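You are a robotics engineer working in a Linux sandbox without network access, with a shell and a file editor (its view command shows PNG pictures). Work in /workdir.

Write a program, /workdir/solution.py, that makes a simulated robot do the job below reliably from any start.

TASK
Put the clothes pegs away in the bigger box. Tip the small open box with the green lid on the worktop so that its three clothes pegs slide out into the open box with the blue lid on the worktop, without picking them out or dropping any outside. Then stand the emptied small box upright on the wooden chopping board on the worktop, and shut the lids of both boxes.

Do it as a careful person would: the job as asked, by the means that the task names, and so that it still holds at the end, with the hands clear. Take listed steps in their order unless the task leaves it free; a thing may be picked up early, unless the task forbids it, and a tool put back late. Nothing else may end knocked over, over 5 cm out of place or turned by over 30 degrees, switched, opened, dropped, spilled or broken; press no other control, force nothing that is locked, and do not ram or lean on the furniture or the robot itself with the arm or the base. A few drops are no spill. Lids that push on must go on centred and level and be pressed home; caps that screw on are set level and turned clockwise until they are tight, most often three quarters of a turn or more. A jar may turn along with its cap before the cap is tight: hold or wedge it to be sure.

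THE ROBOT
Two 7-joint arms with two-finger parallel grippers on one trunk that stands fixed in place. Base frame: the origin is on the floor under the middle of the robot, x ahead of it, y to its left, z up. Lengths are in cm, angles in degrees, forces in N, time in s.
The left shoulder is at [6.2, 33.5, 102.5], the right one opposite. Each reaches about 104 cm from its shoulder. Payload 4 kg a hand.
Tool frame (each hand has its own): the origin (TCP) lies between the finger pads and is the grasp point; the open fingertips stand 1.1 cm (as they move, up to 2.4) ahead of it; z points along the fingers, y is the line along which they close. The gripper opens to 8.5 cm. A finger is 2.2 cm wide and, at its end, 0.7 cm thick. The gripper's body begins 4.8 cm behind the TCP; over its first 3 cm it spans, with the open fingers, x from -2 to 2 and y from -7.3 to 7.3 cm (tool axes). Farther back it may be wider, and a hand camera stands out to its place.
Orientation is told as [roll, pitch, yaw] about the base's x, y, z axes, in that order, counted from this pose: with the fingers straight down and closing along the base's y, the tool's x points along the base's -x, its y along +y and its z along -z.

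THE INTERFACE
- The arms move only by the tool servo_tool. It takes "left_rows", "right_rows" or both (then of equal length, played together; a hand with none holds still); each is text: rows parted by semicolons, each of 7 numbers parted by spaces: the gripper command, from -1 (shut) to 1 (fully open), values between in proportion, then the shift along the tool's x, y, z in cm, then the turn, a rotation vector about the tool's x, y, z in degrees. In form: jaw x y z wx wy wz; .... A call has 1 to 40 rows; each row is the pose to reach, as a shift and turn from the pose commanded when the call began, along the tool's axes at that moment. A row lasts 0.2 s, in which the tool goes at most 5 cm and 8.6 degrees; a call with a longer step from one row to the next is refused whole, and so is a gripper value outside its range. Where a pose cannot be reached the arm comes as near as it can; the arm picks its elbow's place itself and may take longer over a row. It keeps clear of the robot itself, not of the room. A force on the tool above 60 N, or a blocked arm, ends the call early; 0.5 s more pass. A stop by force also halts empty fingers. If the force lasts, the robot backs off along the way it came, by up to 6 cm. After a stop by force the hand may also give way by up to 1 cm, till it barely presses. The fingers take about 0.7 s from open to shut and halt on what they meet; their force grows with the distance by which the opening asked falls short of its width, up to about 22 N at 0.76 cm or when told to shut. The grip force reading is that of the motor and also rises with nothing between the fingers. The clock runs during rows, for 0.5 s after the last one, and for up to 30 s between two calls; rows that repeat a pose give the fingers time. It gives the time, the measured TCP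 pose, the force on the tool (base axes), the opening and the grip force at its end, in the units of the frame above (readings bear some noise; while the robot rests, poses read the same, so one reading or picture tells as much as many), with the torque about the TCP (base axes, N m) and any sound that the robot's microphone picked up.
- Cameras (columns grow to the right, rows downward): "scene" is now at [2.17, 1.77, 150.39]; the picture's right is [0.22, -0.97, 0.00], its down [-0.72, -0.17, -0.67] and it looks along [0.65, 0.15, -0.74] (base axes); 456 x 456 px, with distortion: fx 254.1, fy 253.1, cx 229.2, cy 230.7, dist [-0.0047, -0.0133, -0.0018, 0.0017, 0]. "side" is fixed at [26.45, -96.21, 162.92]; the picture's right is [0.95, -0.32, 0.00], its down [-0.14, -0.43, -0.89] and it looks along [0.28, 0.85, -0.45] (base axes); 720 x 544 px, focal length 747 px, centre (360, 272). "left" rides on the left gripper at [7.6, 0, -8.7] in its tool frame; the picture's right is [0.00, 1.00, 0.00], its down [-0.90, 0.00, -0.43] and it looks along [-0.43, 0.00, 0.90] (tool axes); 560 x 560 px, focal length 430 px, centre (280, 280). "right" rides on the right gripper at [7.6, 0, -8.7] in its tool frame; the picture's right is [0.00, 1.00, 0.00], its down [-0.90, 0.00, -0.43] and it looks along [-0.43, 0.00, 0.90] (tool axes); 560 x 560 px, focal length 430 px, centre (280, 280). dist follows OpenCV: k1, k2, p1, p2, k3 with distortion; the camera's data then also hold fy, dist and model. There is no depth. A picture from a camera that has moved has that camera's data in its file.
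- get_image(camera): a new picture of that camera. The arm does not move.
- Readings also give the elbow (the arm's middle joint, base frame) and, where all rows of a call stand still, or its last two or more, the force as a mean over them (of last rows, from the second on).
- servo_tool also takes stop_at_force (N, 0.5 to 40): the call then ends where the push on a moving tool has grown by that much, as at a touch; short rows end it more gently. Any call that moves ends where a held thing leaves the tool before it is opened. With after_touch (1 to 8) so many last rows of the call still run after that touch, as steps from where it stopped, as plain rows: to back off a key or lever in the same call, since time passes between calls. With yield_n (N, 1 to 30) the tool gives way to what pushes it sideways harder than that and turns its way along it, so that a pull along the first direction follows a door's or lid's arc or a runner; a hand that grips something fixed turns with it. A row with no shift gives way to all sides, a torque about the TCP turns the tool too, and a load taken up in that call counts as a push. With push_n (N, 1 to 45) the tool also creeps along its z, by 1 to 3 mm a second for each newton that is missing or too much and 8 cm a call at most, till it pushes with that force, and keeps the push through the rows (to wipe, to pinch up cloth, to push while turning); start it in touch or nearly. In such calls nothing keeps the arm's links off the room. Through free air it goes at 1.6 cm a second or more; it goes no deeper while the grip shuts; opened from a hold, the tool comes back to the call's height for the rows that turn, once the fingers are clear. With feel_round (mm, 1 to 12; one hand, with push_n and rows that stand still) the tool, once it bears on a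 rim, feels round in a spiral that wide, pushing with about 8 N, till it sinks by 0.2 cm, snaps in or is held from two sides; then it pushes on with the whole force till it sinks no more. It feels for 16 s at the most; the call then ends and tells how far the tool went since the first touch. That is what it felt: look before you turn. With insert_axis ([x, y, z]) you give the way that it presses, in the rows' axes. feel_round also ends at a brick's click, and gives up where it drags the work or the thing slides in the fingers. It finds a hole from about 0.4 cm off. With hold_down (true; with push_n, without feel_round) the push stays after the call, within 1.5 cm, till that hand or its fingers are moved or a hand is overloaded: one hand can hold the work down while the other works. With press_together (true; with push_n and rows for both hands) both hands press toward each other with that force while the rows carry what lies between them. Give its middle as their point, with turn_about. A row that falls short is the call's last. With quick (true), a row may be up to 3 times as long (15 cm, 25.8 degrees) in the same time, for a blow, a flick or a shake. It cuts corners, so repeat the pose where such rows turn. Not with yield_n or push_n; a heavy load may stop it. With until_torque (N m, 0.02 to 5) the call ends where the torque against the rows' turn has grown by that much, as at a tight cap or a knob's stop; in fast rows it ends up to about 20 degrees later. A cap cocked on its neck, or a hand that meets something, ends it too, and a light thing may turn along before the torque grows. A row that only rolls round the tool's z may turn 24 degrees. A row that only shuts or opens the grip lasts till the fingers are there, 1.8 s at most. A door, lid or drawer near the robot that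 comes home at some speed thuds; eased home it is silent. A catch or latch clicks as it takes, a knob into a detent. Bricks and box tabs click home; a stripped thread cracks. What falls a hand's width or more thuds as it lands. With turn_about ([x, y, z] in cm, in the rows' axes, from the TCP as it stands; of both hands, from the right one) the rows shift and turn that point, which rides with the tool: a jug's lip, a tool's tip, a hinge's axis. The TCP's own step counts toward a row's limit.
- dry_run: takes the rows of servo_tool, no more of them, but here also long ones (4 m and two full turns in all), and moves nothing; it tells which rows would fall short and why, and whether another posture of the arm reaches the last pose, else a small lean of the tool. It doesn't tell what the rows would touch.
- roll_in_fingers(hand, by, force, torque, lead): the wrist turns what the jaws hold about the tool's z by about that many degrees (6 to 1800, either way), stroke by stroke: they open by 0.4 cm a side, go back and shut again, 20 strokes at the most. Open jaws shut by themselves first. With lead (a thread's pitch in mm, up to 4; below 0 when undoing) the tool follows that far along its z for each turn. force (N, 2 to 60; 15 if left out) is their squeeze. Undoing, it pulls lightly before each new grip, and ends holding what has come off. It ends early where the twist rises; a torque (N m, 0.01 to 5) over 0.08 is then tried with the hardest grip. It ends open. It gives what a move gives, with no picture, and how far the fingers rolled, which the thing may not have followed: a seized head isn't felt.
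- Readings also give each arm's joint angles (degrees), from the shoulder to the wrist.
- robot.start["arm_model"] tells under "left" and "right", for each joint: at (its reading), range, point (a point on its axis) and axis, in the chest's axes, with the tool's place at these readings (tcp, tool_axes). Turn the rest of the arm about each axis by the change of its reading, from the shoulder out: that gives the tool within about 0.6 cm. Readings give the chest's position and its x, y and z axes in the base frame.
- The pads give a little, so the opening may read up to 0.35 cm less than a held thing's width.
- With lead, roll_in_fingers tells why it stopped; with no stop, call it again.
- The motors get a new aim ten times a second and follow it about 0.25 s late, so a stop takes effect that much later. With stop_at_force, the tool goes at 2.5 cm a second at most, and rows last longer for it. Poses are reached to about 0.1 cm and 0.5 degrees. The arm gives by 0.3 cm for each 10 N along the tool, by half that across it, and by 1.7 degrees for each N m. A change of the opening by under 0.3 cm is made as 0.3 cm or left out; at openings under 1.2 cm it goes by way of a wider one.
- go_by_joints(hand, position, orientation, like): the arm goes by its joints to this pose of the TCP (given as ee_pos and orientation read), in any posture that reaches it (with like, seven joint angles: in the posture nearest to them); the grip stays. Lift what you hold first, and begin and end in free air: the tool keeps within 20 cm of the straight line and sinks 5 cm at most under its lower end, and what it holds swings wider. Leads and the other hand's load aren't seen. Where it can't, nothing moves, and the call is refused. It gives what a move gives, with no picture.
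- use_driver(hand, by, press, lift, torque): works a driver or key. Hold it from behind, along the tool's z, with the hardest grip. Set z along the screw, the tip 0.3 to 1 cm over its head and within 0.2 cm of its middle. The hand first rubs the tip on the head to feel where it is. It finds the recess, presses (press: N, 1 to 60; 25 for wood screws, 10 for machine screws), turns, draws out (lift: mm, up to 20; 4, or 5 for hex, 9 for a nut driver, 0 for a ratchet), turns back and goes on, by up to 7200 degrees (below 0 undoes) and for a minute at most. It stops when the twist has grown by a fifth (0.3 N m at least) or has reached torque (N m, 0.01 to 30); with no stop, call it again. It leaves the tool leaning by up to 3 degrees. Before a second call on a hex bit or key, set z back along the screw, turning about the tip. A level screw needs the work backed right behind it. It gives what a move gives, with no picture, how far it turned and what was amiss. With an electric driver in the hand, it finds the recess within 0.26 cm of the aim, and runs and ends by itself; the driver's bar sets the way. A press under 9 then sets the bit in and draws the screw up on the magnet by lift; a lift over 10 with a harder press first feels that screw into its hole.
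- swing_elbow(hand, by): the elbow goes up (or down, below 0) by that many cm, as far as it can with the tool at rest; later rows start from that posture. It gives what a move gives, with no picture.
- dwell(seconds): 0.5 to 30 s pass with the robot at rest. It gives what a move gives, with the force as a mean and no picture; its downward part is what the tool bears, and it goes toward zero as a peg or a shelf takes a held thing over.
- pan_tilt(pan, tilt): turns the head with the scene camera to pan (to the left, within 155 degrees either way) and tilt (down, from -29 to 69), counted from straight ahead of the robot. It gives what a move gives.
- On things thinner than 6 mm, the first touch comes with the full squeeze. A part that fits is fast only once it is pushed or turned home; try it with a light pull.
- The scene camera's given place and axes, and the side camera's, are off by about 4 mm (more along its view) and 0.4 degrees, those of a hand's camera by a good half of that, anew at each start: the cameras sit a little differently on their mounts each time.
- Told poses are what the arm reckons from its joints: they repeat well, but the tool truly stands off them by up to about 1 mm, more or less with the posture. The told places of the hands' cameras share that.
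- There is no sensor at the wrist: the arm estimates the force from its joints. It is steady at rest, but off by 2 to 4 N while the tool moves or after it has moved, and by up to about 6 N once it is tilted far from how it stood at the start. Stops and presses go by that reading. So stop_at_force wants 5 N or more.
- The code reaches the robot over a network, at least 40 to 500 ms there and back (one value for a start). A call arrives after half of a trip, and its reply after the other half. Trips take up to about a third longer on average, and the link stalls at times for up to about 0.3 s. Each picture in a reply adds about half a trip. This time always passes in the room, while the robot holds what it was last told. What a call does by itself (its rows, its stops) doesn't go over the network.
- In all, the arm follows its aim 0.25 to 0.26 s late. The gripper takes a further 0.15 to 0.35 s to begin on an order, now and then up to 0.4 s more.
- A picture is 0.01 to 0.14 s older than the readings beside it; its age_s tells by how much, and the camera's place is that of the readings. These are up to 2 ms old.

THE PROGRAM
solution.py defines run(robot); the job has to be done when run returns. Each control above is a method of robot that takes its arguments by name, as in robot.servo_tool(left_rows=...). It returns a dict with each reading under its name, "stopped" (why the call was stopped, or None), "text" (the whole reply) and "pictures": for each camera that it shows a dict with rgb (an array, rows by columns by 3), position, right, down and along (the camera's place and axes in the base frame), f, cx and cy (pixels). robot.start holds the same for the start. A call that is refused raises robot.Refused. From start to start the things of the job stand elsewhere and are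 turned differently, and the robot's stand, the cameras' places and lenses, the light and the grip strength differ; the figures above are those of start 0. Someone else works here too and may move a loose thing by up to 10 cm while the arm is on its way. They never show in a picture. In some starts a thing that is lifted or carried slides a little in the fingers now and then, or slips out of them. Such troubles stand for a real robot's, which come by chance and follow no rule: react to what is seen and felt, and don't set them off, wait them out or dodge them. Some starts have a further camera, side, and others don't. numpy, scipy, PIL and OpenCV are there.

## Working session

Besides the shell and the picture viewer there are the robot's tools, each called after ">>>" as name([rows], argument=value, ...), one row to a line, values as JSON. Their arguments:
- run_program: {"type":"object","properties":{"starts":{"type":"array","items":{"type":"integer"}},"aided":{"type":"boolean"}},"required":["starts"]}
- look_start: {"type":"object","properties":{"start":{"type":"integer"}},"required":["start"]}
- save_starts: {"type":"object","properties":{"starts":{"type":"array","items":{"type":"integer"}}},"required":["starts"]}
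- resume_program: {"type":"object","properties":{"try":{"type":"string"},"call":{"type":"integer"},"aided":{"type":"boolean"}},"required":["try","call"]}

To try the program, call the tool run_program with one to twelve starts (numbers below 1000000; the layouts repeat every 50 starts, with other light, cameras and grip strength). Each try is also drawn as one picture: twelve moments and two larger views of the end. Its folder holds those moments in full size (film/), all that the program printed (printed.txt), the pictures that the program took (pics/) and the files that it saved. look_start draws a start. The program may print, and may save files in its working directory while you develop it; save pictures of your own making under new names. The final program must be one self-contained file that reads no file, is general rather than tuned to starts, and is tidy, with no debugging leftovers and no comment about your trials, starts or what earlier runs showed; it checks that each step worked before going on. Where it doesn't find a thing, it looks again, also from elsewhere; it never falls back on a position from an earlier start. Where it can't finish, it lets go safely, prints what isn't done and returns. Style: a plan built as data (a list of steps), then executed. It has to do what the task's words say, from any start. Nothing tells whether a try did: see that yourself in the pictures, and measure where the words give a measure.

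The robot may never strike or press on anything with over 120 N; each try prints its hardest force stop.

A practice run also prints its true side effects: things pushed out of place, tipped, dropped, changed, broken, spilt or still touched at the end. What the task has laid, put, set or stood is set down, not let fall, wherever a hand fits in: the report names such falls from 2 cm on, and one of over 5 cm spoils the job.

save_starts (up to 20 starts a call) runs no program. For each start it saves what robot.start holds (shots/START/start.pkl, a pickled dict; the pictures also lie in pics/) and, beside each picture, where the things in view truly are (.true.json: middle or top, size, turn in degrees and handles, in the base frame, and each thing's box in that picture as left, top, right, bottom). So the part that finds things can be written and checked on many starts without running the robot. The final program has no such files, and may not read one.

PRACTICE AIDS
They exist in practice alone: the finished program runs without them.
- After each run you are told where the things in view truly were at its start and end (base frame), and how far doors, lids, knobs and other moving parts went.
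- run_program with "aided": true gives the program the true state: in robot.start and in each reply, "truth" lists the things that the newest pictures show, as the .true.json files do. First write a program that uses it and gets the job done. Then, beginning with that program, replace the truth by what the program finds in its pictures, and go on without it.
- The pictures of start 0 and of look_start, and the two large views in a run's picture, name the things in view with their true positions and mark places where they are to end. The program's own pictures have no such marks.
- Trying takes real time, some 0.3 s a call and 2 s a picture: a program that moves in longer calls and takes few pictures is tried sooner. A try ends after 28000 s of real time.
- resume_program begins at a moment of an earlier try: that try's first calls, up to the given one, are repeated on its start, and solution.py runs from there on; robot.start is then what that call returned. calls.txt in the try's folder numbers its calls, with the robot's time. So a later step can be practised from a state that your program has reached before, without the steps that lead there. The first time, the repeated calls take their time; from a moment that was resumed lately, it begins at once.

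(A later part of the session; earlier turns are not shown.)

>>> run_program(starts=[101,139,129,105,103,104,106,107,109,110,112,113], aided=true)

```text
start 101: the program ran to its end; ended at 293 s after 139 calls; force stops 0; side effects: none; picture: runs/025_start101/film.png
truly, at the start (base frame, cm): snack box middle [47.0, 5.0, 94.2], turned 0.0 degrees; lunch box middle [50.5, -18.3, 95.0], turned 166.0 degrees; clothes peg middle [47.0, 7.0, 92.9], turned 0.0 degrees; clothes peg middle [47.0, 5.0, 92.9], turned 0.0 degrees; clothes peg middle [47.0, 3.0, 92.9], turned 0.0 degrees; bamboo chopping board middle [50.3, 44.0, 92.6], turned -109.0 degrees; snack box lid middle [47.0, 10.9, 100.4], turned to 115.0 degrees (shut 0.0, open 115.0); lunch box lid middle [48.3, -26.7, 103.7], turned to 115.0 degrees (shut 0.0, open 115.0); clothes peg jaw middle [47.0, 7.0, 93.8], turned to -0.0 degrees (shut 0.0, open 13.0); clothes peg jaw middle [47.0, 5.0, 93.8], turned to -0.0 degrees (shut 0.0, open 13.0); clothes peg jaw middle [47.0, 3.0, 93.8], turned to -0.0 degrees (shut 0.0, open 13.0)
truly, at the end (base frame, cm): snack box middle [50.7, 42.8, 95.5], turned -104.0 degrees; lunch box middle [50.5, -18.2, 95.0], turned 166.0 degrees; clothes peg middle [51.1, -15.4, 93.5], turned 161.0 degrees; clothes peg middle [50.8, -17.1, 93.5], turned 157.0 degrees; clothes peg middle [49.9, -18.3, 93.5], turned 155.0 degrees; bamboo chopping board middle [50.3, 44.0, 92.6], turned -109.0 degrees; snack box lid middle [50.6, 42.9, 98.1], turned to -0.0 degrees (shut 0.0, open 115.0); lunch box lid middle [50.6, -18.1, 98.3], turned to -0.0 degrees (shut 0.0, open 115.0)
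truly, parts that move: snack box lid turns from 0 (shut) to 115 (open) degrees: 115 at the start, -0 to 115 on the way, -0 at the end; lunch box lid turns from 0 (shut) to 115 (open) degrees: 115 at the start, -0 to 115 on the way, -0 at the end; clothes peg jaw turns from 0 (shut) to 13 (open) degrees: -0 at the start, -0 to -0 on the way, -0 at the end; clothes peg jaw turns from 0 (shut) to 13 (open) degrees: -0 at the start, -0 to -0 on the way, -0 at the end; clothes peg jaw turns from 0 (shut) to 13 (open) degrees: -0 at the start, -0 to -0 on the way, -0 at the end; food box cupboard drawer slides from 0 (shut) to 410 (open) mm: 0 at the start, 0 to 0 on the way, 0 at the end; bowl cupboard drawer slides from 0 (shut) to 410 (open) mm: 0 at the start, 0 to 0 on the way, 0 at the end; clothes peg jaw turns from 0 (shut) to 13 (open) degrees: -0 at the start, -0 to -0 on the way, -0 at the end
The pegs are in the lunch box, the small box stands on the board and both lids are shut.
time 289.7 calls 139

start 139: the program ran to its end; ended at 261 s after 135 calls; force stops 0; side effects: none; picture: runs/025_start139/film.png
truly, at the start (base frame, cm): snack box middle [52.0, 5.0, 94.2], turned 0.0 degrees; lunch box middle [50.9, -31.8, 95.1], turned 108.0 degrees; clothes peg middle [52.0, 7.0, 92.9], turned 0.0 degrees; clothes peg middle [52.0, 5.0, 92.9], turned 0.0 degrees; clothes peg middle [52.0, 3.0, 92.9], turned 0.0 degrees; bamboo chopping board middle [54.2, 38.3, 92.6], turned -168.0 degrees; snack box lid middle [52.0, 10.9, 100.4], turned to 115.0 degrees (shut 0.0, open 115.0); lunch box lid middle [42.5, -34.3, 103.8], turned to 115.0 degrees (shut 0.0, open 115.0); clothes peg jaw middle [52.0, 7.0, 93.8], turned to -0.0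 degrees (shut 0.0, open 13.0); clothes peg jaw middle [52.0, 5.0, 93.8], turned to -0.0 degrees (shut 0.0, open 13.0); clothes peg jaw middle [52.0, 3.0, 93.8], turned to -0.0 degrees (shut 0.0, open 13.0); sticky note middle [63.9, 1.5, 150.5], turned -90.0 degrees
truly, at the end (base frame, cm): snack box middle [53.8, 37.3, 95.5], turned 31.0 degrees; lunch box middle [50.9, -31.8, 95.1], turned 108.0 degrees; clothes peg middle [50.7, -32.1, 93.0], turned -74.0 degrees; bamboo chopping board middle [54.2, 38.3, 92.6], turned -168.0 degrees; snack box lid middle [53.9, 37.2, 98.1], turned to -0.0 degrees (shut 0.0, open 115.0); lunch box lid middle [51.0, -31.7, 98.4], turned to -0.0 degrees (shut 0.0, open 115.0); clothes peg jaw middle [46.4, -32.9, 93.9], turned to -0.0 degrees (shut 0.0, open 13.0); clothes peg jaw middle [49.3, -32.6, 93.0], turned to -0.0 degrees (shut 0.0, open 13.0); clothes peg jaw middle [51.4, -31.9, 93.0], turned to -0.0 degrees (shut 0.0, open 13.0)
truly, parts that move: snack box lid turns from 0 (shut) to 115 (open) degrees: 115 at the start, -0 to 115 on the way, -0 at the end; lunch box lid turns from 0 (shut) to 115 (open) degrees: 115 at the start, -0 to 115 on the way, -0 at the end; clothes peg jaw turns from 0 (shut) to 13 (open) degrees: -0 at the start, -0 to -0 on the way, -0 at the end; clothes peg jaw turns from 0 (shut) to 13 (open) degrees: -0 at the start, -0 to -0 on the way, -0 at the end; clothes peg jaw turns from 0 (shut) to 13 (open) degrees: -0 at the start, -0 to -0 on the way, -0 at the end; food box cupboard drawer slides from 0 (shut) to 410 (open) mm: 0 at the start, 0 to 0 on the way, 0 at the end; bowl cupboard drawer slides from 0 (shut) to 410 (open) mm: 0 at the start, 0 to 0 on the way, 0 at the end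; clothes peg jaw turns from 0 (shut) to 13 (open) degrees: -0 at the start, -0 to -0 on the way, -0 at the end
The pegs are in the lunch box, the small box stands on the board and both lids are shut.
time 257.9 calls 135

start 129: the program ran to its end; ended at 260 s after 129 calls; force stops 0; side effects: none; picture: runs/025_start129/film.png
truly, at the start (base frame, cm): snack box middle [57.0, -5.0, 94.2], turned 0.0 degrees; lunch box middle [74.8, -8.0, 95.0], turned -147.0 degrees; clothes peg middle [57.0, -3.0, 92.9], turned 0.0 degrees; clothes peg middle [57.0, -5.0, 92.9], turned 0.0 degrees; clothes peg middle [57.0, -7.0, 92.9], turned 0.0 degrees; bamboo chopping board middle [62.9, 32.5, 92.6], turned 111.0 degrees; snack box lid middle [57.0, 0.9, 100.4], turned to 115.0 degrees (shut 0.0, open 115.0); lunch box lid middle [79.5, -15.3, 103.7], turned to 115.0 degrees (shut 0.0, open 115.0); clothes peg jaw middle [57.0, -7.0, 93.8], turned to -0.0 degrees (shut 0.0, open 13.0); clothes peg jaw middle [57.0, -5.0, 93.8], turned to -0.0 degrees (shut 0.0, open 13.0); clothes peg jaw middle [57.0, -3.0, 93.8], turned to -0.0 degrees (shut 0.0, open 13.0)
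truly, at the end (base frame, cm): snack box middle [63.1, 32.0, 95.5], turned 44.0 degrees; lunch box middle [74.7, -8.0, 95.0], turned -147.0 degrees; clothes peg middle [70.0, -10.8, 92.9], turned -49.0 degrees; clothes peg middle [72.1, -9.1, 92.9], turned -40.0 degrees; clothes peg middle [74.9, -6.2, 93.5], turned -51.0 degrees; bamboo chopping board middle [62.9, 32.5, 92.6], turned 111.0 degrees; snack box lid middle [63.2, 31.9, 98.1], turned to -0.0 degrees (shut 0.0, open 115.0); lunch box lid middle [74.6, -7.9, 98.3], turned to -0.0 degrees (shut 0.0, open 115.0); sticky note middle [69.0, -8.5, 150.5], turned -90.0 degrees
truly, parts that move: snack box lid turns from 0 (shut) to 115 (open) degrees: 115 at the start, -0 to 115 on the way, -0 at the end; lunch box lid turns from 0 (shut) to 115 (open) degrees: 115 at the start, -0 to 115 on the way, -0 at the end; clothes peg jaw turns from 0 (shut) to 13 (open) degrees: -0 at the start, -0 to -0 on the way, -0 at the end; clothes peg jaw turns from 0 (shut) to 13 (open) degrees: -0 at the start, -0 to -0 on the way, -0 at the end; clothes peg jaw turns from 0 (shut) to 13 (open) degrees: -0 at the start, -0 to -0 on the way, -0 at the end; lid turns from 0 (shut) to 82 (open) degrees: -0 at the start, -0 to -0 on the way, -0 at the end; switch turns from 0 (shut) to 14 (open) degrees: 0 at the start, 0 to 0 on the way, 0 at the end; bowl cupboard drawer slides from 0 (shut) to 410 (open) mm: 0 at the start, 0 to 0 on the way, 0 at the end
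The pegs are in the lunch box, the small box stands on the board and both lids are shut.
time 255.6 calls 129

start 105: the program ran to its end; ended at 286 s after 141 calls; force stops 0; side effects: none; picture: runs/025_start105/film.png
truly, at the start (base frame, cm): snack box middle [52.0, -5.0, 94.2], turned 0.0 degrees; lunch box middle [43.9, -23.1, 95.0], turned 67.0 degrees; clothes peg middle [52.0, -3.0, 92.9], turned 0.0 degrees; clothes peg middle [52.0, -5.0, 92.9], turned 0.0 degrees; clothes peg middle [52.0, -7.0, 92.9], turned 0.0 degrees; bamboo chopping board middle [57.2, 25.7, 92.6], turned 6.0 degrees; snack box lid middle [52.0, 0.9, 100.4], turned to 115.0 degrees (shut 0.0, open 115.0); lunch box lid middle [35.9, -19.7, 103.7], turned to 115.0 degrees (shut 0.0, open 115.0); clothes peg jaw middle [52.0, -3.0, 93.8], turned to -0.0 degrees (shut 0.0, open 13.0); clothes peg jaw middle [52.0, -7.0, 93.8], turned to -0.0 degrees (shut 0.0, open 13.0); clothes peg jaw middle [52.0, -5.0, 93.8], turned to -0.0 degrees (shut 0.0, open 13.0)
truly, at the end (base frame, cm): snack box middle [52.5, 23.8, 95.5], turned -3.0 degrees; lunch box middle [44.0, -23.1, 95.0], turned 67.0 degrees; clothes peg middle [48.0, -26.1, 92.9], turned 66.0 degrees; clothes peg middle [45.0, -25.3, 92.9], turned 69.0 degrees; clothes peg middle [41.9, -24.3, 93.5], turned 72.0 degrees; bamboo chopping board middle [57.2, 25.7, 92.6], turned 6.0 degrees; snack box lid middle [52.5, 23.7, 98.1], turned to -0.0 degrees (shut 0.0, open 115.0); lunch box lid middle [44.1, -23.2, 98.3], turned to -0.0 degrees (shut 0.0, open 115.0); clothes peg jaw middle [44.2, -25.0, 92.9], turned to -0.0 degrees (shut 0.0, open 13.0); clothes peg jaw middle [47.3,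 -25.8, 92.9], turned to -0.0 degrees (shut 0.0, open 13.0); clothes peg jaw middle [41.9, -24.3, 92.6], turned to -0.0 degrees (shut 0.0, open 13.0)
truly, parts that move: snack box lid turns from 0 (shut) to 115 (open) degrees: 115 at the start, -0 to 115 on the way, -0 at the end; lunch box lid turns from 0 (shut) to 115 (open) degrees: 115 at the start, -0 to 115 on the way, -0 at the end; clothes peg jaw turns from 0 (shut) to 13 (open) degrees: -0 at the start, -0 to -0 on the way, -0 at the end; clothes peg jaw turns from 0 (shut) to 13 (open) degrees: -0 at the start, -0 to -0 on the way, -0 at the end; clothes peg jaw turns from 0 (shut) to 13 (open) degrees: -0 at the start, -0 to -0 on the way, -0 at the end; food box cupboard drawer slides from 0 (shut) to 410 (open) mm: 0 at the start, 0 to 0 on the way, 0 at the end; bowl cupboard drawer slides from 0 (shut) to 410 (open) mm: 0 at the start, 0 to 0 on the way, 0 at the end; clothes peg jaw turns from 0 (shut) to 13 (open) degrees: -0 at the start, -0 to -0 on the way, -0 at the end
The pegs are in the lunch box, the small box stands on the board and both lids are shut.
time 283.1 calls 141

start 103: the program ran to its end; ended at 268 s after 160 calls; force stops 0; side effects: none; picture: runs/025_start103/film.png
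truly, at the start (base frame, cm): snack box middle [47.0, 0.0, 94.2], turned 0.0 degrees; lunch box middle [67.7, -16.0, 95.0], turned 56.0 degrees; clothes peg middle [47.0, 2.0, 92.9], turned 0.0 degrees; clothes peg middle [47.0, 0.0, 92.9], turned 0.0 degrees; clothes peg middle [47.0, -2.0, 92.9], turned 0.0 degrees; bamboo chopping board middle [43.7, 40.7, 92.6], turned -90.0 degrees; snack box lid middle [47.0, 5.9, 100.4], turned to 115.0 degrees (shut 0.0, open 115.0); lunch box lid middle [60.5, -11.2, 103.7], turned to 115.0 degrees (shut 0.0, open 115.0); clothes peg jaw middle [47.0, 2.0, 93.8], turned to -0.0 degrees (shut 0.0, open 13.0); clothes peg jaw middle [47.0, 0.0, 93.8], turned to -0.0 degrees (shut 0.0, open 13.0); clothes peg jaw middle [47.0, -2.0, 93.8], turned to -0.0 degrees (shut 0.0, open 13.0)
truly, at the end (base frame, cm): snack box middle [43.2, 33.1, 95.5], turned 59.0 degrees; lunch box middle [67.9, -16.1, 95.0], turned 56.0 degrees; clothes peg middle [71.0, -18.7, 93.5], turned 41.0 degrees; clothes peg middle [69.9, -17.8, 93.5], turned 39.0 degrees; clothes peg middle [68.9, -16.7, 93.5], turned 35.0 degrees; bamboo chopping board middle [43.7, 40.7, 92.6], turned -90.0 degrees; snack box lid middle [43.3, 33.1, 98.1], turned to -0.0 degrees (shut 0.0, open 115.0); lunch box lid middle [68.0, -16.1, 98.3], turned to -0.0 degrees (shut 0.0, open 115.0); sticky note middle [59.0, -3.5, 150.5], turned -90.0 degrees
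truly, parts that move: snack box lid turns from 0 (shut) to 115 (open) degrees: 115 at the start, -0 to 115 on the way, -0 at the end; lunch box lid turns from 0 (shut) to 115 (open) degrees: 115 at the start, -0 to 115 on the way, -0 at the end; clothes peg jaw turns from 0 (shut) to 13 (open) degrees: -0 at the start, -0 to -0 on the way, -0 at the end; clothes peg jaw turns from 0 (shut) to 13 (open) degrees: -0 at the start, -0 to -0 on the way, -0 at the end; clothes peg jaw turns from 0 (shut) to 13 (open) degrees: -0 at the start, -0 to -0 on the way, -0 at the end; bowl cupboard drawer slides from 0 (shut) to 410 (open) mm: 0 at the start, 0 to 0 on the way, 0 at the end; food box cupboard drawer slides from 0 (shut) to 410 (open) mm: 0 at the start, 0 to 0 on the way, 0 at the end; clothes peg jaw turns from 0 (shut) to 13 (open) degrees: -0 at the start, -0 to -0 on the way, -0 at the end
The pegs are in the lunch box, the small box stands on the board and both lids are shut.
time 265.9 calls 160

start 104: the program ran to its end; ended at 247 s after 133 calls; force stops 0; side effects: none; picture: runs/025_start104/film.png
truly, at the start (base frame, cm): snack box middle [52.0, 0.0, 94.2], turned 0.0 degrees; lunch box middle [68.2, -17.7, 95.0], turned 59.0 degrees; clothes peg middle [52.0, 2.0, 92.9], turned 0.0 degrees; clothes peg middle [52.0, 0.0, 92.9], turned 0.0 degrees; clothes peg middle [52.0, -2.0, 92.9], turned 0.0 degrees; bamboo chopping board middle [55.2, 43.5, 92.6], turned -27.0 degrees; snack box lid middle [52.0, 5.9, 100.4], turned to 115.0 degrees (shut 0.0, open 115.0); lunch box lid middle [60.8, -13.2, 103.7], turned to 115.0 degrees (shut 0.0, open 115.0); clothes peg jaw middle [52.0, 2.0, 93.8], turned to -0.0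 degrees (shut 0.0, open 13.0); clothes peg jaw middle [52.0, -2.0, 93.8], turned to -0.0 degrees (shut 0.0, open 13.0); clothes peg jaw middle [52.0, 0.0, 93.8], turned to -0.0 degrees (shut 0.0, open 13.0); sticky note middle [63.9, -3.5, 150.5], turned -90.0 degrees
truly, at the end (base frame, cm): snack box middle [54.6, 42.5, 95.5], turned 31.0 degrees; lunch box middle [68.3, -17.8, 95.0], turned 59.0 degrees; clothes peg middle [70.2, -21.9, 93.5], turned 55.0 degrees; clothes peg middle [68.9, -21.3, 92.9], turned 54.0 degrees; clothes peg middle [67.0, -20.9, 92.9], turned 53.0 degrees; bamboo chopping board middle [55.2, 43.5, 92.6], turned -27.0 degrees; snack box lid middle [54.7, 42.3, 98.1], turned to -0.0 degrees (shut 0.0, open 115.0); lunch box lid middle [68.5, -17.8, 98.3], turned to -0.0 degrees (shut 0.0, open 115.0); red checked tea towel middle [60.8, -63.2, 136.2], its own corners [[60.0, -58.6, 121.7], [59.4, -67.2, 120.7], [61.2, -68.0, 121.2], [60.8, -59.2, 120.5]], 6% lying open; sticky note middle [63.9, -3.5, 150.5], turned -90.0 degrees
truly, parts that move: snack box lid turns from 0 (shut) to 115 (open) degrees: 115 at the start, -0 to 115 on the way, -0 at the end; lunch box lid turns from 0 (shut) to 115 (open) degrees: 115 at the start, -0 to 115 on the way, -0 at the end; clothes peg jaw turns from 0 (shut) to 13 (open) degrees: -0 at the start, -0 to -0 on the way, -0 at the end; clothes peg jaw turns from 0 (shut) to 13 (open) degrees: -0 at the start, -0 to -0 on the way, -0 at the end; clothes peg jaw turns from 0 (shut) to 13 (open) degrees: -0 at the start, -0 to -0 on the way, -0 at the end; clothes peg jaw turns from 0 (shut) to 13 (open) degrees: -0 at the start, -0 to -0 on the way, -0 at the end; food box cupboard drawer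 slides from 0 (shut) to 410 (open) mm: 0 at the start, 0 to 0 on the way, 0 at the end; bowl cupboard drawer slides from 0 (shut) to 410 (open) mm: 0 at the start, 0 to 0 on the way, 0 at the end
The pegs are in the lunch box, the small box stands on the board and both lids are shut.
time 242.5 calls 133

start 106: the program ran to its end; ended at 206 s after 115 calls; force stops 0; side effects: none; picture: runs/025_start106/film.png
truly, at the start (base frame, cm): snack box middle [52.0, 0.0, 94.2], turned 0.0 degrees; lunch box middle [77.6, -18.8, 95.0], turned 149.0 degrees; clothes peg middle [52.0, 2.0, 92.9], turned 0.0 degrees; clothes peg middle [52.0, 0.0, 92.9], turned 0.0 degrees; clothes peg middle [52.0, -2.0, 92.9], turned 0.0 degrees; bamboo chopping board middle [54.3, 39.8, 92.6], turned -120.0 degrees; snack box lid middle [52.0, 5.9, 100.4], turned to 115.0 degrees (shut 0.0, open 115.0); lunch box lid middle [73.1, -26.2, 103.7], turned to 115.0 degrees (shut 0.0, open 115.0); clothes peg jaw middle [52.0, 2.0, 93.8], turned to -0.0 degrees (shut 0.0, open 13.0); clothes peg jaw middle [52.0, 0.0, 93.8], turned to -0.0 degrees (shut 0.0, open 13.0); clothes peg jaw middle [52.0, -2.0, 93.8], turned to -0.0 degrees (shut 0.0, open 13.0); sticky note middle [63.9, -3.5, 150.5], turned -90.0 degrees
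truly, at the end (base frame, cm): snack box middle [53.7, 38.8, 95.5], turned 31.0 degrees; lunch box middle [77.7, -18.7, 95.0], turned 149.0 degrees; clothes peg middle [78.2, -24.4, 94.6], turned -31.0 degrees; clothes peg middle [76.5, -23.4, 93.5], turned -24.0 degrees; clothes peg middle [77.5, -22.1, 93.5], turned -30.0 degrees; bamboo chopping board middle [54.3, 39.8, 92.6], turned -120.0 degrees; snack box lid middle [53.8, 38.7, 98.1], turned to -0.0 degrees (shut 0.0, open 115.0); lunch box lid middle [77.8, -18.6, 98.3], turned to -0.0 degrees (shut 0.0, open 115.0); red checked tea towel middle [60.8, -63.2, 136.2], its own corners [[60.0, -58.6, 121.7], [59.4, -67.2, 120.7], [61.2, -68.0, 121.2], [60.8, -59.2, 120.5]], 6% lying open; sticky note middle [63.9, -3.5, 150.5], turned -90.0 degrees
truly, parts that move: snack box lid turns from 0 (shut) to 115 (open) degrees: 115 at the start, -0 to 115 on the way, -0 at the end; lunch box lid turns from 0 (shut) to 115 (open) degrees: 115 at the start, -0 to 115 on the way, -0 at the end; clothes peg jaw turns from 0 (shut) to 13 (open) degrees: -0 at the start, -0 to -0 on the way, -0 at the end; clothes peg jaw turns from 0 (shut) to 13 (open) degrees: -0 at the start, -0 to -0 on the way, -0 at the end; clothes peg jaw turns from 0 (shut) to 13 (open) degrees: -0 at the start, -0 to -0 on the way, -0 at the end; clothes peg jaw turns from 0 (shut) to 13 (open) degrees: -0 at the start, -0 to -0 on the way, -0 at the end; food box cupboard drawer slides from 0 (shut) to 410 (open) mm: 0 at the start, 0 to 0 on the way, 0 at the end; bowl cupboard drawer slides from 0 (shut) to 410 (open) mm: 0 at the start, 0 to 0 on the way, 0 at the end
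The pegs are in the lunch box, the small box stands on the board and both lids are shut.
time 203.4 calls 115

start 107: the program ran to its end; ended at 268 s after 133 calls; force stops 0; side effects: none; picture: runs/025_start107/film.png
truly, at the start (base frame, cm): snack box middle [52.0, -5.0, 94.2], turned 0.0 degrees; lunch box middle [72.2, -21.8, 95.0], turned 155.0 degrees; clothes peg middle [52.0, -3.0, 92.9], turned 0.0 degrees; clothes peg middle [52.0, -5.0, 92.9], turned 0.0 degrees; clothes peg middle [52.0, -7.0, 92.9], turned 0.0 degrees; bamboo chopping board middle [59.4, 42.5, 92.6], turned -7.0 degrees; snack box lid middle [52.0, 0.9, 100.4], turned to 115.0 degrees (shut 0.0, open 115.0); lunch box lid middle [68.5, -29.7, 103.7], turned to 115.0 degrees (shut 0.0, open 115.0); clothes peg jaw middle [52.0, -3.0, 93.8], turned to -0.0 degrees (shut 0.0, open 13.0); clothes peg jaw middle [52.0, -5.0, 93.8], turned to -0.0 degrees (shut 0.0, open 13.0); clothes peg jaw middle [52.0, -7.0, 93.8], turned to -0.0 degrees (shut 0.0, open 13.0); sticky note middle [63.9, -8.5, 150.5], turned -90.0 degrees
truly, at the end (base frame, cm): snack box middle [59.4, 41.8, 95.5], turned 61.0 degrees; lunch box middle [72.3, -21.8, 95.0], turned 155.0 degrees; clothes peg middle [69.1, -25.4, 93.5], turned -19.0 degrees; clothes peg middle [69.6, -24.3, 93.5], turned -18.0 degrees; clothes peg middle [69.9, -23.1, 93.5], turned -16.0 degrees; bamboo chopping board middle [59.4, 42.5, 92.6], turned -7.0 degrees; snack box lid middle [59.6, 41.7, 98.1], turned to -0.0 degrees (shut 0.0, open 115.0); lunch box lid middle [72.4, -21.7, 98.3], turned to -0.0 degrees (shut 0.0, open 115.0); red checked tea towel middle [60.8, -68.2, 136.2],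 its own corners [[60.0, -63.6, 121.7], [59.4, -72.2, 120.7], [61.2, -73.0, 121.2], [60.8, -64.2, 120.5]], 6% lying open; sticky note middle [63.9, -8.5, 150.5], turned -90.0 degrees
truly, parts that move: snack box lid turns from 0 (shut) to 115 (open) degrees: 115 at the start, -0 to 115 on the way, -0 at the end; lunch box lid turns from 0 (shut) to 115 (open) degrees: 115 at the start, -0 to 115 on the way, -0 at the end; clothes peg jaw turns from 0 (shut) to 13 (open) degrees: -0 at the start, -0 to -0 on the way, -0 at the end; clothes peg jaw turns from 0 (shut) to 13 (open) degrees: -0 at the start, -0 to -0 on the way, -0 at the end; clothes peg jaw turns from 0 (shut) to 13 (open) degrees: -0 at the start, -0 to -0 on the way, -0 at the end; lid turns from 0 (shut) to 82 (open) degrees: -0 at the start, -0 to -0 on the way, -0 at the end; bowl cupboard drawer slides from 0 (shut) to 410 (open) mm: 0 at the start, 0 to 0 on the way, 0 at the end; food box cupboard drawer slides from 0 (shut) to 410 (open) mm: 0 at the start, 0 to 0 on the way, 0 at the end
The pegs are in the lunch box, the small box stands on the board and both lids are shut.
time 262.1 calls 133

start 109: the program ran to its end; ended at 219 s after 123 calls; force stops 0; side effects: none; picture: runs/025_start109/film.png
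truly, at the start (base frame, cm): snack box middle [52.0, 5.0, 94.2], turned 0.0 degrees; lunch box middle [66.1, -17.5, 95.0], turned -11.0 degrees; clothes peg middle [52.0, 7.0, 92.9], turned 0.0 degrees; clothes peg middle [52.0, 5.0, 92.9], turned 0.0 degrees; clothes peg middle [52.0, 3.0, 92.9], turned 0.0 degrees; bamboo chopping board middle [58.7, 34.2, 92.6], turned -169.0 degrees; snack box lid middle [52.0, 10.9, 100.4], turned to 115.0 degrees (shut 0.0, open 115.0); lunch box lid middle [67.8, -9.0, 103.7], turned to 115.0 degrees (shut 0.0, open 115.0); clothes peg jaw middle [52.0, 7.0, 93.8], turned to -0.0 degrees (shut 0.0, open 13.0); clothes peg jaw middle [52.0, 5.0, 93.8], turned to -0.0 degrees (shut 0.0, open 13.0); clothes peg jaw middle [52.0, 3.0, 93.8], turned to -0.0 degrees (shut 0.0, open 13.0); sticky note middle [63.9, 1.5, 150.5], turned -90.0 degrees
truly, at the end (base frame, cm): snack box middle [58.3, 33.3, 95.5], turned 44.0 degrees; lunch box middle [66.1, -17.5, 95.0], turned -11.0 degrees; clothes peg middle [64.7, -21.6, 93.6], turned -14.0 degrees; clothes peg middle [64.7, -20.1, 92.9], turned -14.0 degrees; clothes peg middle [65.2, -16.2, 93.5], turned -10.0 degrees; bamboo chopping board middle [58.7, 34.2, 92.6], turned -169.0 degrees; snack box lid middle [58.4, 33.2, 98.1], turned to -0.0 degrees (shut 0.0, open 115.0); lunch box lid middle [66.1, -17.7, 98.3], turned to -0.0 degrees (shut 0.0, open 115.0)
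truly, parts that move: snack box lid turns from 0 (shut) to 115 (open) degrees: 115 at the start, -0 to 115 on the way, -0 at the end; lunch box lid turns from 0 (shut) to 115 (open) degrees: 115 at the start, -0 to 115 on the way, -0 at the end; clothes peg jaw turns from 0 (shut) to 13 (open) degrees: -0 at the start, -0 to -0 on the way, -0 at the end; clothes peg jaw turns from 0 (shut) to 13 (open) degrees: -0 at the start, -0 to -0 on the way, -0 at the end; clothes peg jaw turns from 0 (shut) to 13 (open) degrees: -0 at the start, -0 to -0 on the way, -0 at the end; front right hob knob turns from 0 (shut) to 240 (open) degrees: -0 at the start, -0 to -0 on the way, -0 at the end; bowl cupboard drawer slides from 0 (shut) to 410 (open) mm: 0 at the start, 0 to 0 on the way, 0 at the end; food box cupboard drawer slides from 0 (shut) to 410 (open) mm: 0 at the start, 0 to 0 on the way, 0 at the end
The pegs are in the lunch box, the small box stands on the board and both lids are shut.
time 217.4 calls 123

start 110: the program ran to its end; ended at 271 s after 145 calls; force stops 0; side effects: none; picture: runs/025_start110/film.png
truly, at the start (base frame, cm): snack box middle [47.0, 0.0, 94.2], turned 0.0 degrees; lunch box middle [45.8, -26.3, 95.0], turned 131.0 degrees; clothes peg middle [47.0, 2.0, 92.9], turned 0.0 degrees; clothes peg middle [47.0, 0.0, 92.9], turned 0.0 degrees; clothes peg middle [47.0, -2.0, 92.9], turned 0.0 degrees; bamboo chopping board middle [54.6, 37.0, 92.6], turned -105.0 degrees; snack box lid middle [47.0, 5.9, 100.4], turned to 115.0 degrees (shut 0.0, open 115.0); lunch box lid middle [39.2, -32.0, 103.7], turned to 115.0 degrees (shut 0.0, open 115.0); clothes peg jaw middle [47.0, 2.0, 93.8], turned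 to -0.0 degrees (shut 0.0, open 13.0); clothes peg jaw middle [47.0, 0.0, 93.8], turned to -0.0 degrees (shut 0.0, open 13.0); clothes peg jaw middle [47.0, -2.0, 93.8], turned to -0.0 degrees (shut 0.0, open 13.0)
truly, at the end (base frame, cm): snack box middle [53.8, 36.0, 95.5], turned -121.0 degrees; lunch box middle [45.9, -26.3, 95.0], turned 131.0 degrees; clothes peg middle [48.8, -24.3, 93.5], turned 140.0 degrees; clothes peg middle [47.5, -25.0, 93.5], turned 139.0 degrees; clothes peg middle [46.4, -25.7, 93.5], turned 137.0 degrees; bamboo chopping board middle [54.6, 37.0, 92.6], turned -105.0 degrees; snack box lid middle [53.6, 36.1, 98.1], turned to -0.0 degrees (shut 0.0, open 115.0); lunch box lid middle [46.0, -26.2, 98.3], turned to -0.0 degrees (shut 0.0, open 115.0); clothes peg jaw middle [46.4, -25.7, 92.6], turned to -0.0 degrees (shut 0.0, open 13.0); clothes peg jaw middle [47.5, -25.0, 92.6], turned to -0.0 degrees (shut 0.0, open 13.0); clothes peg jaw middle [48.8, -24.3, 92.6], turned to -0.0 degrees (shut 0.0, open 13.0)
truly, parts that move: snack box lid turns from 0 (shut) to 115 (open) degrees: 115 at the start, -0 to 115 on the way, -0 at the end; lunch box lid turns from 0 (shut) to 115 (open) degrees: 115 at the start, -0 to 115 on the way, -0 at the end; clothes peg jaw turns from 0 (shut) to 13 (open) degrees: -0 at the start, -0 to -0 on the way, -0 at the end; clothes peg jaw turns from 0 (shut) to 13 (open) degrees: -0 at the start, -0 to -0 on the way, -0 at the end; clothes peg jaw turns from 0 (shut) to 13 (open) degrees: -0 at the start, -0 to -0 on the way, -0 at the end; food box cupboard drawer slides from 0 (shut) to 410 (open) mm: 0 at the start, 0 to 0 on the way, 0 at the end; bowl cupboard drawer slides from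 0 (shut) to 410 (open) mm: 0 at the start, 0 to 0 on the way, 0 at the end; clothes peg jaw turns from 0 (shut) to 13 (open) degrees: -0 at the start, -0 to -0 on the way, -0 at the end
The pegs are in the lunch box, the small box stands on the board and both lids are shut.
time 267.4 calls 145

start 112: the program ran to its end; ended at 234 s after 117 calls; force stops 0; side effects: none; picture: runs/025_start112/film.png
truly, at the start (base frame, cm): snack box middle [47.0, 0.0, 94.2], turned 0.0 degrees; lunch box middle [46.6, -34.0, 95.0], turned -30.0 degrees; clothes peg middle [47.0, 2.0, 92.9], turned 0.0 degrees; clothes peg middle [47.0, 0.0, 92.9], turned 0.0 degrees; clothes peg middle [47.0, -2.0, 92.9], turned 0.0 degrees; bamboo chopping board middle [48.9, 44.5, 92.6], turned -5.0 degrees; snack box lid middle [47.0, 5.9, 100.4], turned to 115.0 degrees (shut 0.0, open 115.0); lunch box lid middle [51.0, -26.5, 103.7], turned to 115.0 degrees (shut 0.0, open 115.0); clothes peg jaw middle [47.0, 2.0, 93.8], turned to -0.0 degrees (shut 0.0, open 13.0); clothes peg jaw middle [47.0, 0.0, 93.8], turned to -0.0 degrees (shut 0.0, open 13.0); clothes peg jaw middle [47.0, -2.0, 93.8], turned to -0.0 degrees (shut 0.0, open 13.0); sticky note middle [58.9, -3.5, 150.5], turned -90.0 degrees
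truly, at the end (base frame, cm): snack box middle [48.6, 43.2, 95.5], turned 60.0 degrees; lunch box middle [46.6, -34.0, 95.0], turned -30.0 degrees; clothes peg middle [47.4, -39.7, 92.9], turned -31.0 degrees; clothes peg middle [45.1, -33.8, 93.5], turned -31.0 degrees; clothes peg middle [44.9, -32.3, 93.2], turned -30.0 degrees; bamboo chopping board middle [48.9, 44.5, 92.6], turned -4.0 degrees; snack box lid middle [48.7, 43.1, 98.1], turned to -0.0 degrees (shut 0.0, open 115.0); lunch box lid middle [46.5, -34.1, 98.3], turned to -0.0 degrees (shut 0.0, open 115.0); clothes peg jaw middle [47.8, -39.0, 92.9], turned to -0.0 degrees (shut 0.0, open 13.0); clothes peg jaw middle [45.3, -31.6, 93.0], turned to -0.0 degrees (shut 0.0, open 13.0); clothes peg jaw middle [45.1, -33.8, 92.6], turned to -0.0 degrees (shut 0.0, open 13.0); sticky note middle [58.9, -3.5, 150.5], turned -90.0 degrees
truly, parts that move: snack box lid turns from 0 (shut) to 115 (open) degrees: 115 at the start, -0 to 115 on the way, -0 at the end; lunch box lid turns from 0 (shut) to 115 (open) degrees: 115 at the start, -0 to 115 on the way, -0 at the end; clothes peg jaw turns from 0 (shut) to 13 (open) degrees: -0 at the start, -0 to -0 on the way, -0 at the end; clothes peg jaw turns from 0 (shut) to 13 (open) degrees: -0 at the start, -0 to -0 on the way, -0 at the end; clothes peg jaw turns from 0 (shut) to 13 (open) degrees: -0 at the start, -0 to -0 on the way, -0 at the end; bowl cupboard drawer slides from 0 (shut) to 410 (open) mm: 0 at the start, 0 to 0 on the way, 0 at the end; clothes peg jaw turns from 0 (shut) to 13 (open) degrees: -0 at the start, -0 to -0 on the way, -0 at the end; front right hob knob turns from 0 (shut) to 240 (open) degrees: -0 at the start, -0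 to -0 on the way, -0 at the end
The pegs are in the lunch box, the small box stands on the board and both lids are shut.
time 232.2 calls 117

start 113: the program ran to its end; ended at 231 s after 118 calls; force stops 0; side effects: none; picture: runs/025_start113/film.png
truly, at the start (base frame, cm): snack box middle [52.0, 0.0, 94.2], turned 0.0 degrees; lunch box middle [75.7, -16.8, 95.0], turned -121.0 degrees; clothes peg middle [52.0, 2.0, 92.9], turned 0.0 degrees; clothes peg middle [52.0, 0.0, 92.9], turned 0.0 degrees; clothes peg middle [52.0, -2.0, 92.9], turned 0.0 degrees; bamboo chopping board middle [57.5, 42.3, 92.6], turned -13.0 degrees; snack box lid middle [52.0, 5.9, 100.4], turned to 115.0 degrees (shut 0.0, open 115.0); lunch box lid middle [83.1, -21.3, 103.7], turned to 115.0 degrees (shut 0.0, open 115.0); clothes peg jaw middle [52.0, 2.0, 93.8], turned to -0.0 degrees (shut 0.0, open 13.0); clothes peg jaw middle [52.0, -2.0, 93.8], turned to -0.0 degrees (shut 0.0, open 13.0); clothes peg jaw middle [52.0, 0.0, 93.8], turned to -0.0 degrees (shut 0.0, open 13.0); sticky note middle [63.9, -3.5, 150.5], turned -90.0 degrees
truly, at the end (base frame, cm): snack box middle [57.3, 41.8, 95.5], turned 15.0 degrees; lunch box middle [74.7, -16.3, 95.0], turned -121.0 degrees; clothes peg middle [72.5, -20.3, 92.9], turned -9.0 degrees; clothes peg middle [72.6, -18.2, 92.9], turned -7.0 degrees; clothes peg middle [73.1, -16.2, 92.9], turned -8.0 degrees; bamboo chopping board middle [57.5, 42.3, 92.6], turned -13.0 degrees; snack box lid middle [57.4, 41.7, 98.1], turned to -0.0 degrees (shut 0.0, open 115.0); lunch box lid middle [74.6, -16.2, 98.3], turned to -0.0 degrees (shut 0.0, open 115.0); sticky note middle [63.9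, -3.5, 150.5], turned -90.0 degrees
truly, parts that move: snack box lid turns from 0 (shut) to 115 (open) degrees: 115 at the start, -0 to 115 on the way, -0 at the end; lunch box lid turns from 0 (shut) to 115 (open) degrees: 115 at the start, -0 to 115 on the way, -0 at the end; clothes peg jaw turns from 0 (shut) to 13 (open) degrees: -0 at the start, -0 to -0 on the way, -0 at the end; clothes peg jaw turns from 0 (shut) to 13 (open) degrees: -0 at the start, -0 to -0 on the way, -0 at the end; clothes peg jaw turns from 0 (shut) to 13 (open) degrees: -0 at the start, -0 to -0 on the way, -0 at the end; clothes peg jaw turns from 0 (shut) to 13 (open) degrees: -0 at the start, -0 to -0 on the way, -0 at the end; food box cupboard drawer slides from 0 (shut) to 410 (open) mm: 0 at the start, 0 to 0 on the way, 0 at the end; bowl cupboard drawer slides from 0 (shut) to 410 (open) mm: 0 at the start, 0 to 0 on the way, 0 at the end
The pegs are in the lunch box, the small box stands on the board and both lids are shut.
time 227.7 calls 118
```

```bash
cd /workdir; ls; python3 summ.py 025; wc -l src/*.py prog.py
```

```text
build.sh
cal.py
dbg.py
dbg2.py
dbg3.py
dev.py
dev.sh
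dims.py
ds.py
ed.py
exp2.py
fc.py
fc2.py
geo.py
gset.py
kin.py
lg.sh
mall.sh
mine
mock.py
mont.py
ov.py
pegs.py
pics
pr.sh
prog.py
runs
shots
solution.py
src
st6.py
start0
summ.py
t1.py
t10.py
t11.py
t12.py
t2.py
t3.py
t4.py
t5.py
t6.py
t7.py
t9.py
tab.py
tab2.py
tb.py
te.py
tf.py
tk.py
ts.py
tv.py
vis.py
wb.py
wrap.py
x1.py
025_start101 move/rim:r c1.5 y-180 p90 | grip/box:l c5.7 y30 p23 | lunch box c5.0 (-1, -10, 12, 2.1) | board c1.2 | reach/green lid:r c0.6 y89 p27 | reach/green lid:l c0.0 y-45 p62 | [114]click | reach/blue lid:r c0.0 y45 p62 | [131]click maxerr [0.3 0.2 1.  2.2]
025_start103 grip/box:r c10.4 y0 p23 | lunch box c10.4 (1, 40, 12, 1.4) | [42]thud, thud | [44]ELBOW | board c0.9 | reach/green lid:r c0.4 y51 p18 | reach/green lid:l c0.0 y-60 p62 | [132]click | reach/blue lid:r c0.6 y15 p50 | [151]click maxerr [0.2 0.4 0.9 3.1]
025_start104 grip/box:r c11.0 y0 p23 | lunch box c7.9 (1, 50, 4, 2.3) | [41]thud, thud | board c0.3 | reach/green lid:l c1.2 y-6 p52 | reach/green lid:l c0.0 y-30 p62 | [105]click | reach/blue lid:r c0.5 y15 p50 | [124]click maxerr [0.2 0.3 0.7 0.7]
025_start105 move/rim:r c0.0 y-180 p90 | grip/box:r c4.9 y-0 p23 | lunch box c4.9 (1, 70, 4, 2.6) | [57]thud, thud | board c0.3 | reach/green lid:l c1.2 y-36 p52 | reach/green lid:l c0.0 y-60 p62 | [115]click | reach/blue lid:r c0.0 y60 p76 | [133]click maxerr [0.2 0.1 0.6 1. ]
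025_start106 grip/box:r c8.5 y-0 p23 | lunch box c8.5 (1, -30, 4, 3.0) | [34]thud | board c0.3 | reach/green lid:l c1.2 y-6 p52 | reach/green lid:l c0.0 y-30 p62 | [88]click | reach/blue lid:r c1.6 y15 p40 | [106]click maxerr [0.3 0.3 0.9 1.2]
025_start107 grip/box:l c9.3 y-0 p23 | lunch box c9.4 (1, -30, 4, 2.5) | [38]thud | board c0.9 | reach/green lid:r c0.4 y52 p18 | reach/green lid:l c0.0 y-60 p62 | [105]click | reach/blue lid:r c0.6 y15 p50 | [124]click maxerr [0.4 0.4 1.1 2.7]
025_start109 grip/box:l c3.6 y-0 p23 | lunch box c3.6 (1, -10, 4, 2.7) | [33]thud | board c0.6 | reach/green lid:r c0.4 y37 p18 | reach/green lid:l c0.1 y-60 p62 | [91]click | reach/blue lid:r c1.0 y-30 p50 | [112]click maxerr [0.3 0.3 1.4 2.4]
025_start110 move/rim:r c1.5 y-180 p90 | grip/box:l c4.0 y29 p23 | lunch box c4.0 (-1, -50, 4, 2.6) | [63]thud | board c0.9 | [82]grip[-0.5 -0.  -1.2][2.  4.8 0. ] | reach/green lid:l c0.4 y68 p18 | reach/green lid:l c0.0 y-45 p62 | [120]click | reach/blue lid:r c0.0 y60 p76 | [137]click maxerr [0.3 0.5 1.3 3.8]
025_start112 grip/box:l c7.3 y-0 p23 | lunch box c7.4 (1, -40, 22, 2.4) | [32]thud, thud, thud | board c0.9 | reach/green lid:r c0.6 y47 p27 | reach/green lid:l c0.0 y-60 p62 | [88]click | reach/blue lid:r c0.4 y-45 p62 | [107]click maxerr [0.2 0.4 0.6 3.3]
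025_start113 grip/box:r c6.3 y-0 p23 | lunch box c6.3 (1, -30, 22, 1.3) | board c0.0 | reach/green lid:l c1.2 y-21 p52 | reach/green lid:l c0.0 y-30 p62 | [88]click | reach/blue lid:r c8.3 y0 p32 | [108]click maxerr [0.2 0.2 1.  1.3]
025_start129 grip/box:l c6.7 y-0 p23 | [25]grip[ 0.4 -0.  -0.6][ 0.1 -0.3 -0. ] | lunch box c6.7 (1, -50, 12, 1.0) | board c0.6 | reach/green lid:r c0.4 y37 p18 | 
   ??[79] locate True small [63.7 32.8 93.3] 44.4 lid 115.9 ERR [0.6 0.6] -0.6 lid 1.0 tilt 0 0.4s
   | reach/green lid:l c0.0 y-30 p76 | [100]click | reach/blue lid:r c2.4 y30 p40 | [120]click maxerr [0.6 0.6 0.6 1. ]
025_start139 grip/box:r c9.5 y-0 p23 | lunch box c9.7 (1, -70, 4, 3.0) | [33]thud, thud | board c0.3 | reach/green lid:l c1.2 y-6 p52 | reach/green lid:l c0.0 y-30 p62 | [103]click | reach/blue lid:r c0.0 y-30 p62 | [123]click maxerr [0.6 0.4 1.3 0.7]
   159 src/a_base.py
   318 src/b_vision.py
   273 src/c_robot.py
   255 src/d_plan.py
   630 src/e_job.py
  1635 prog.py
  3270 total
```

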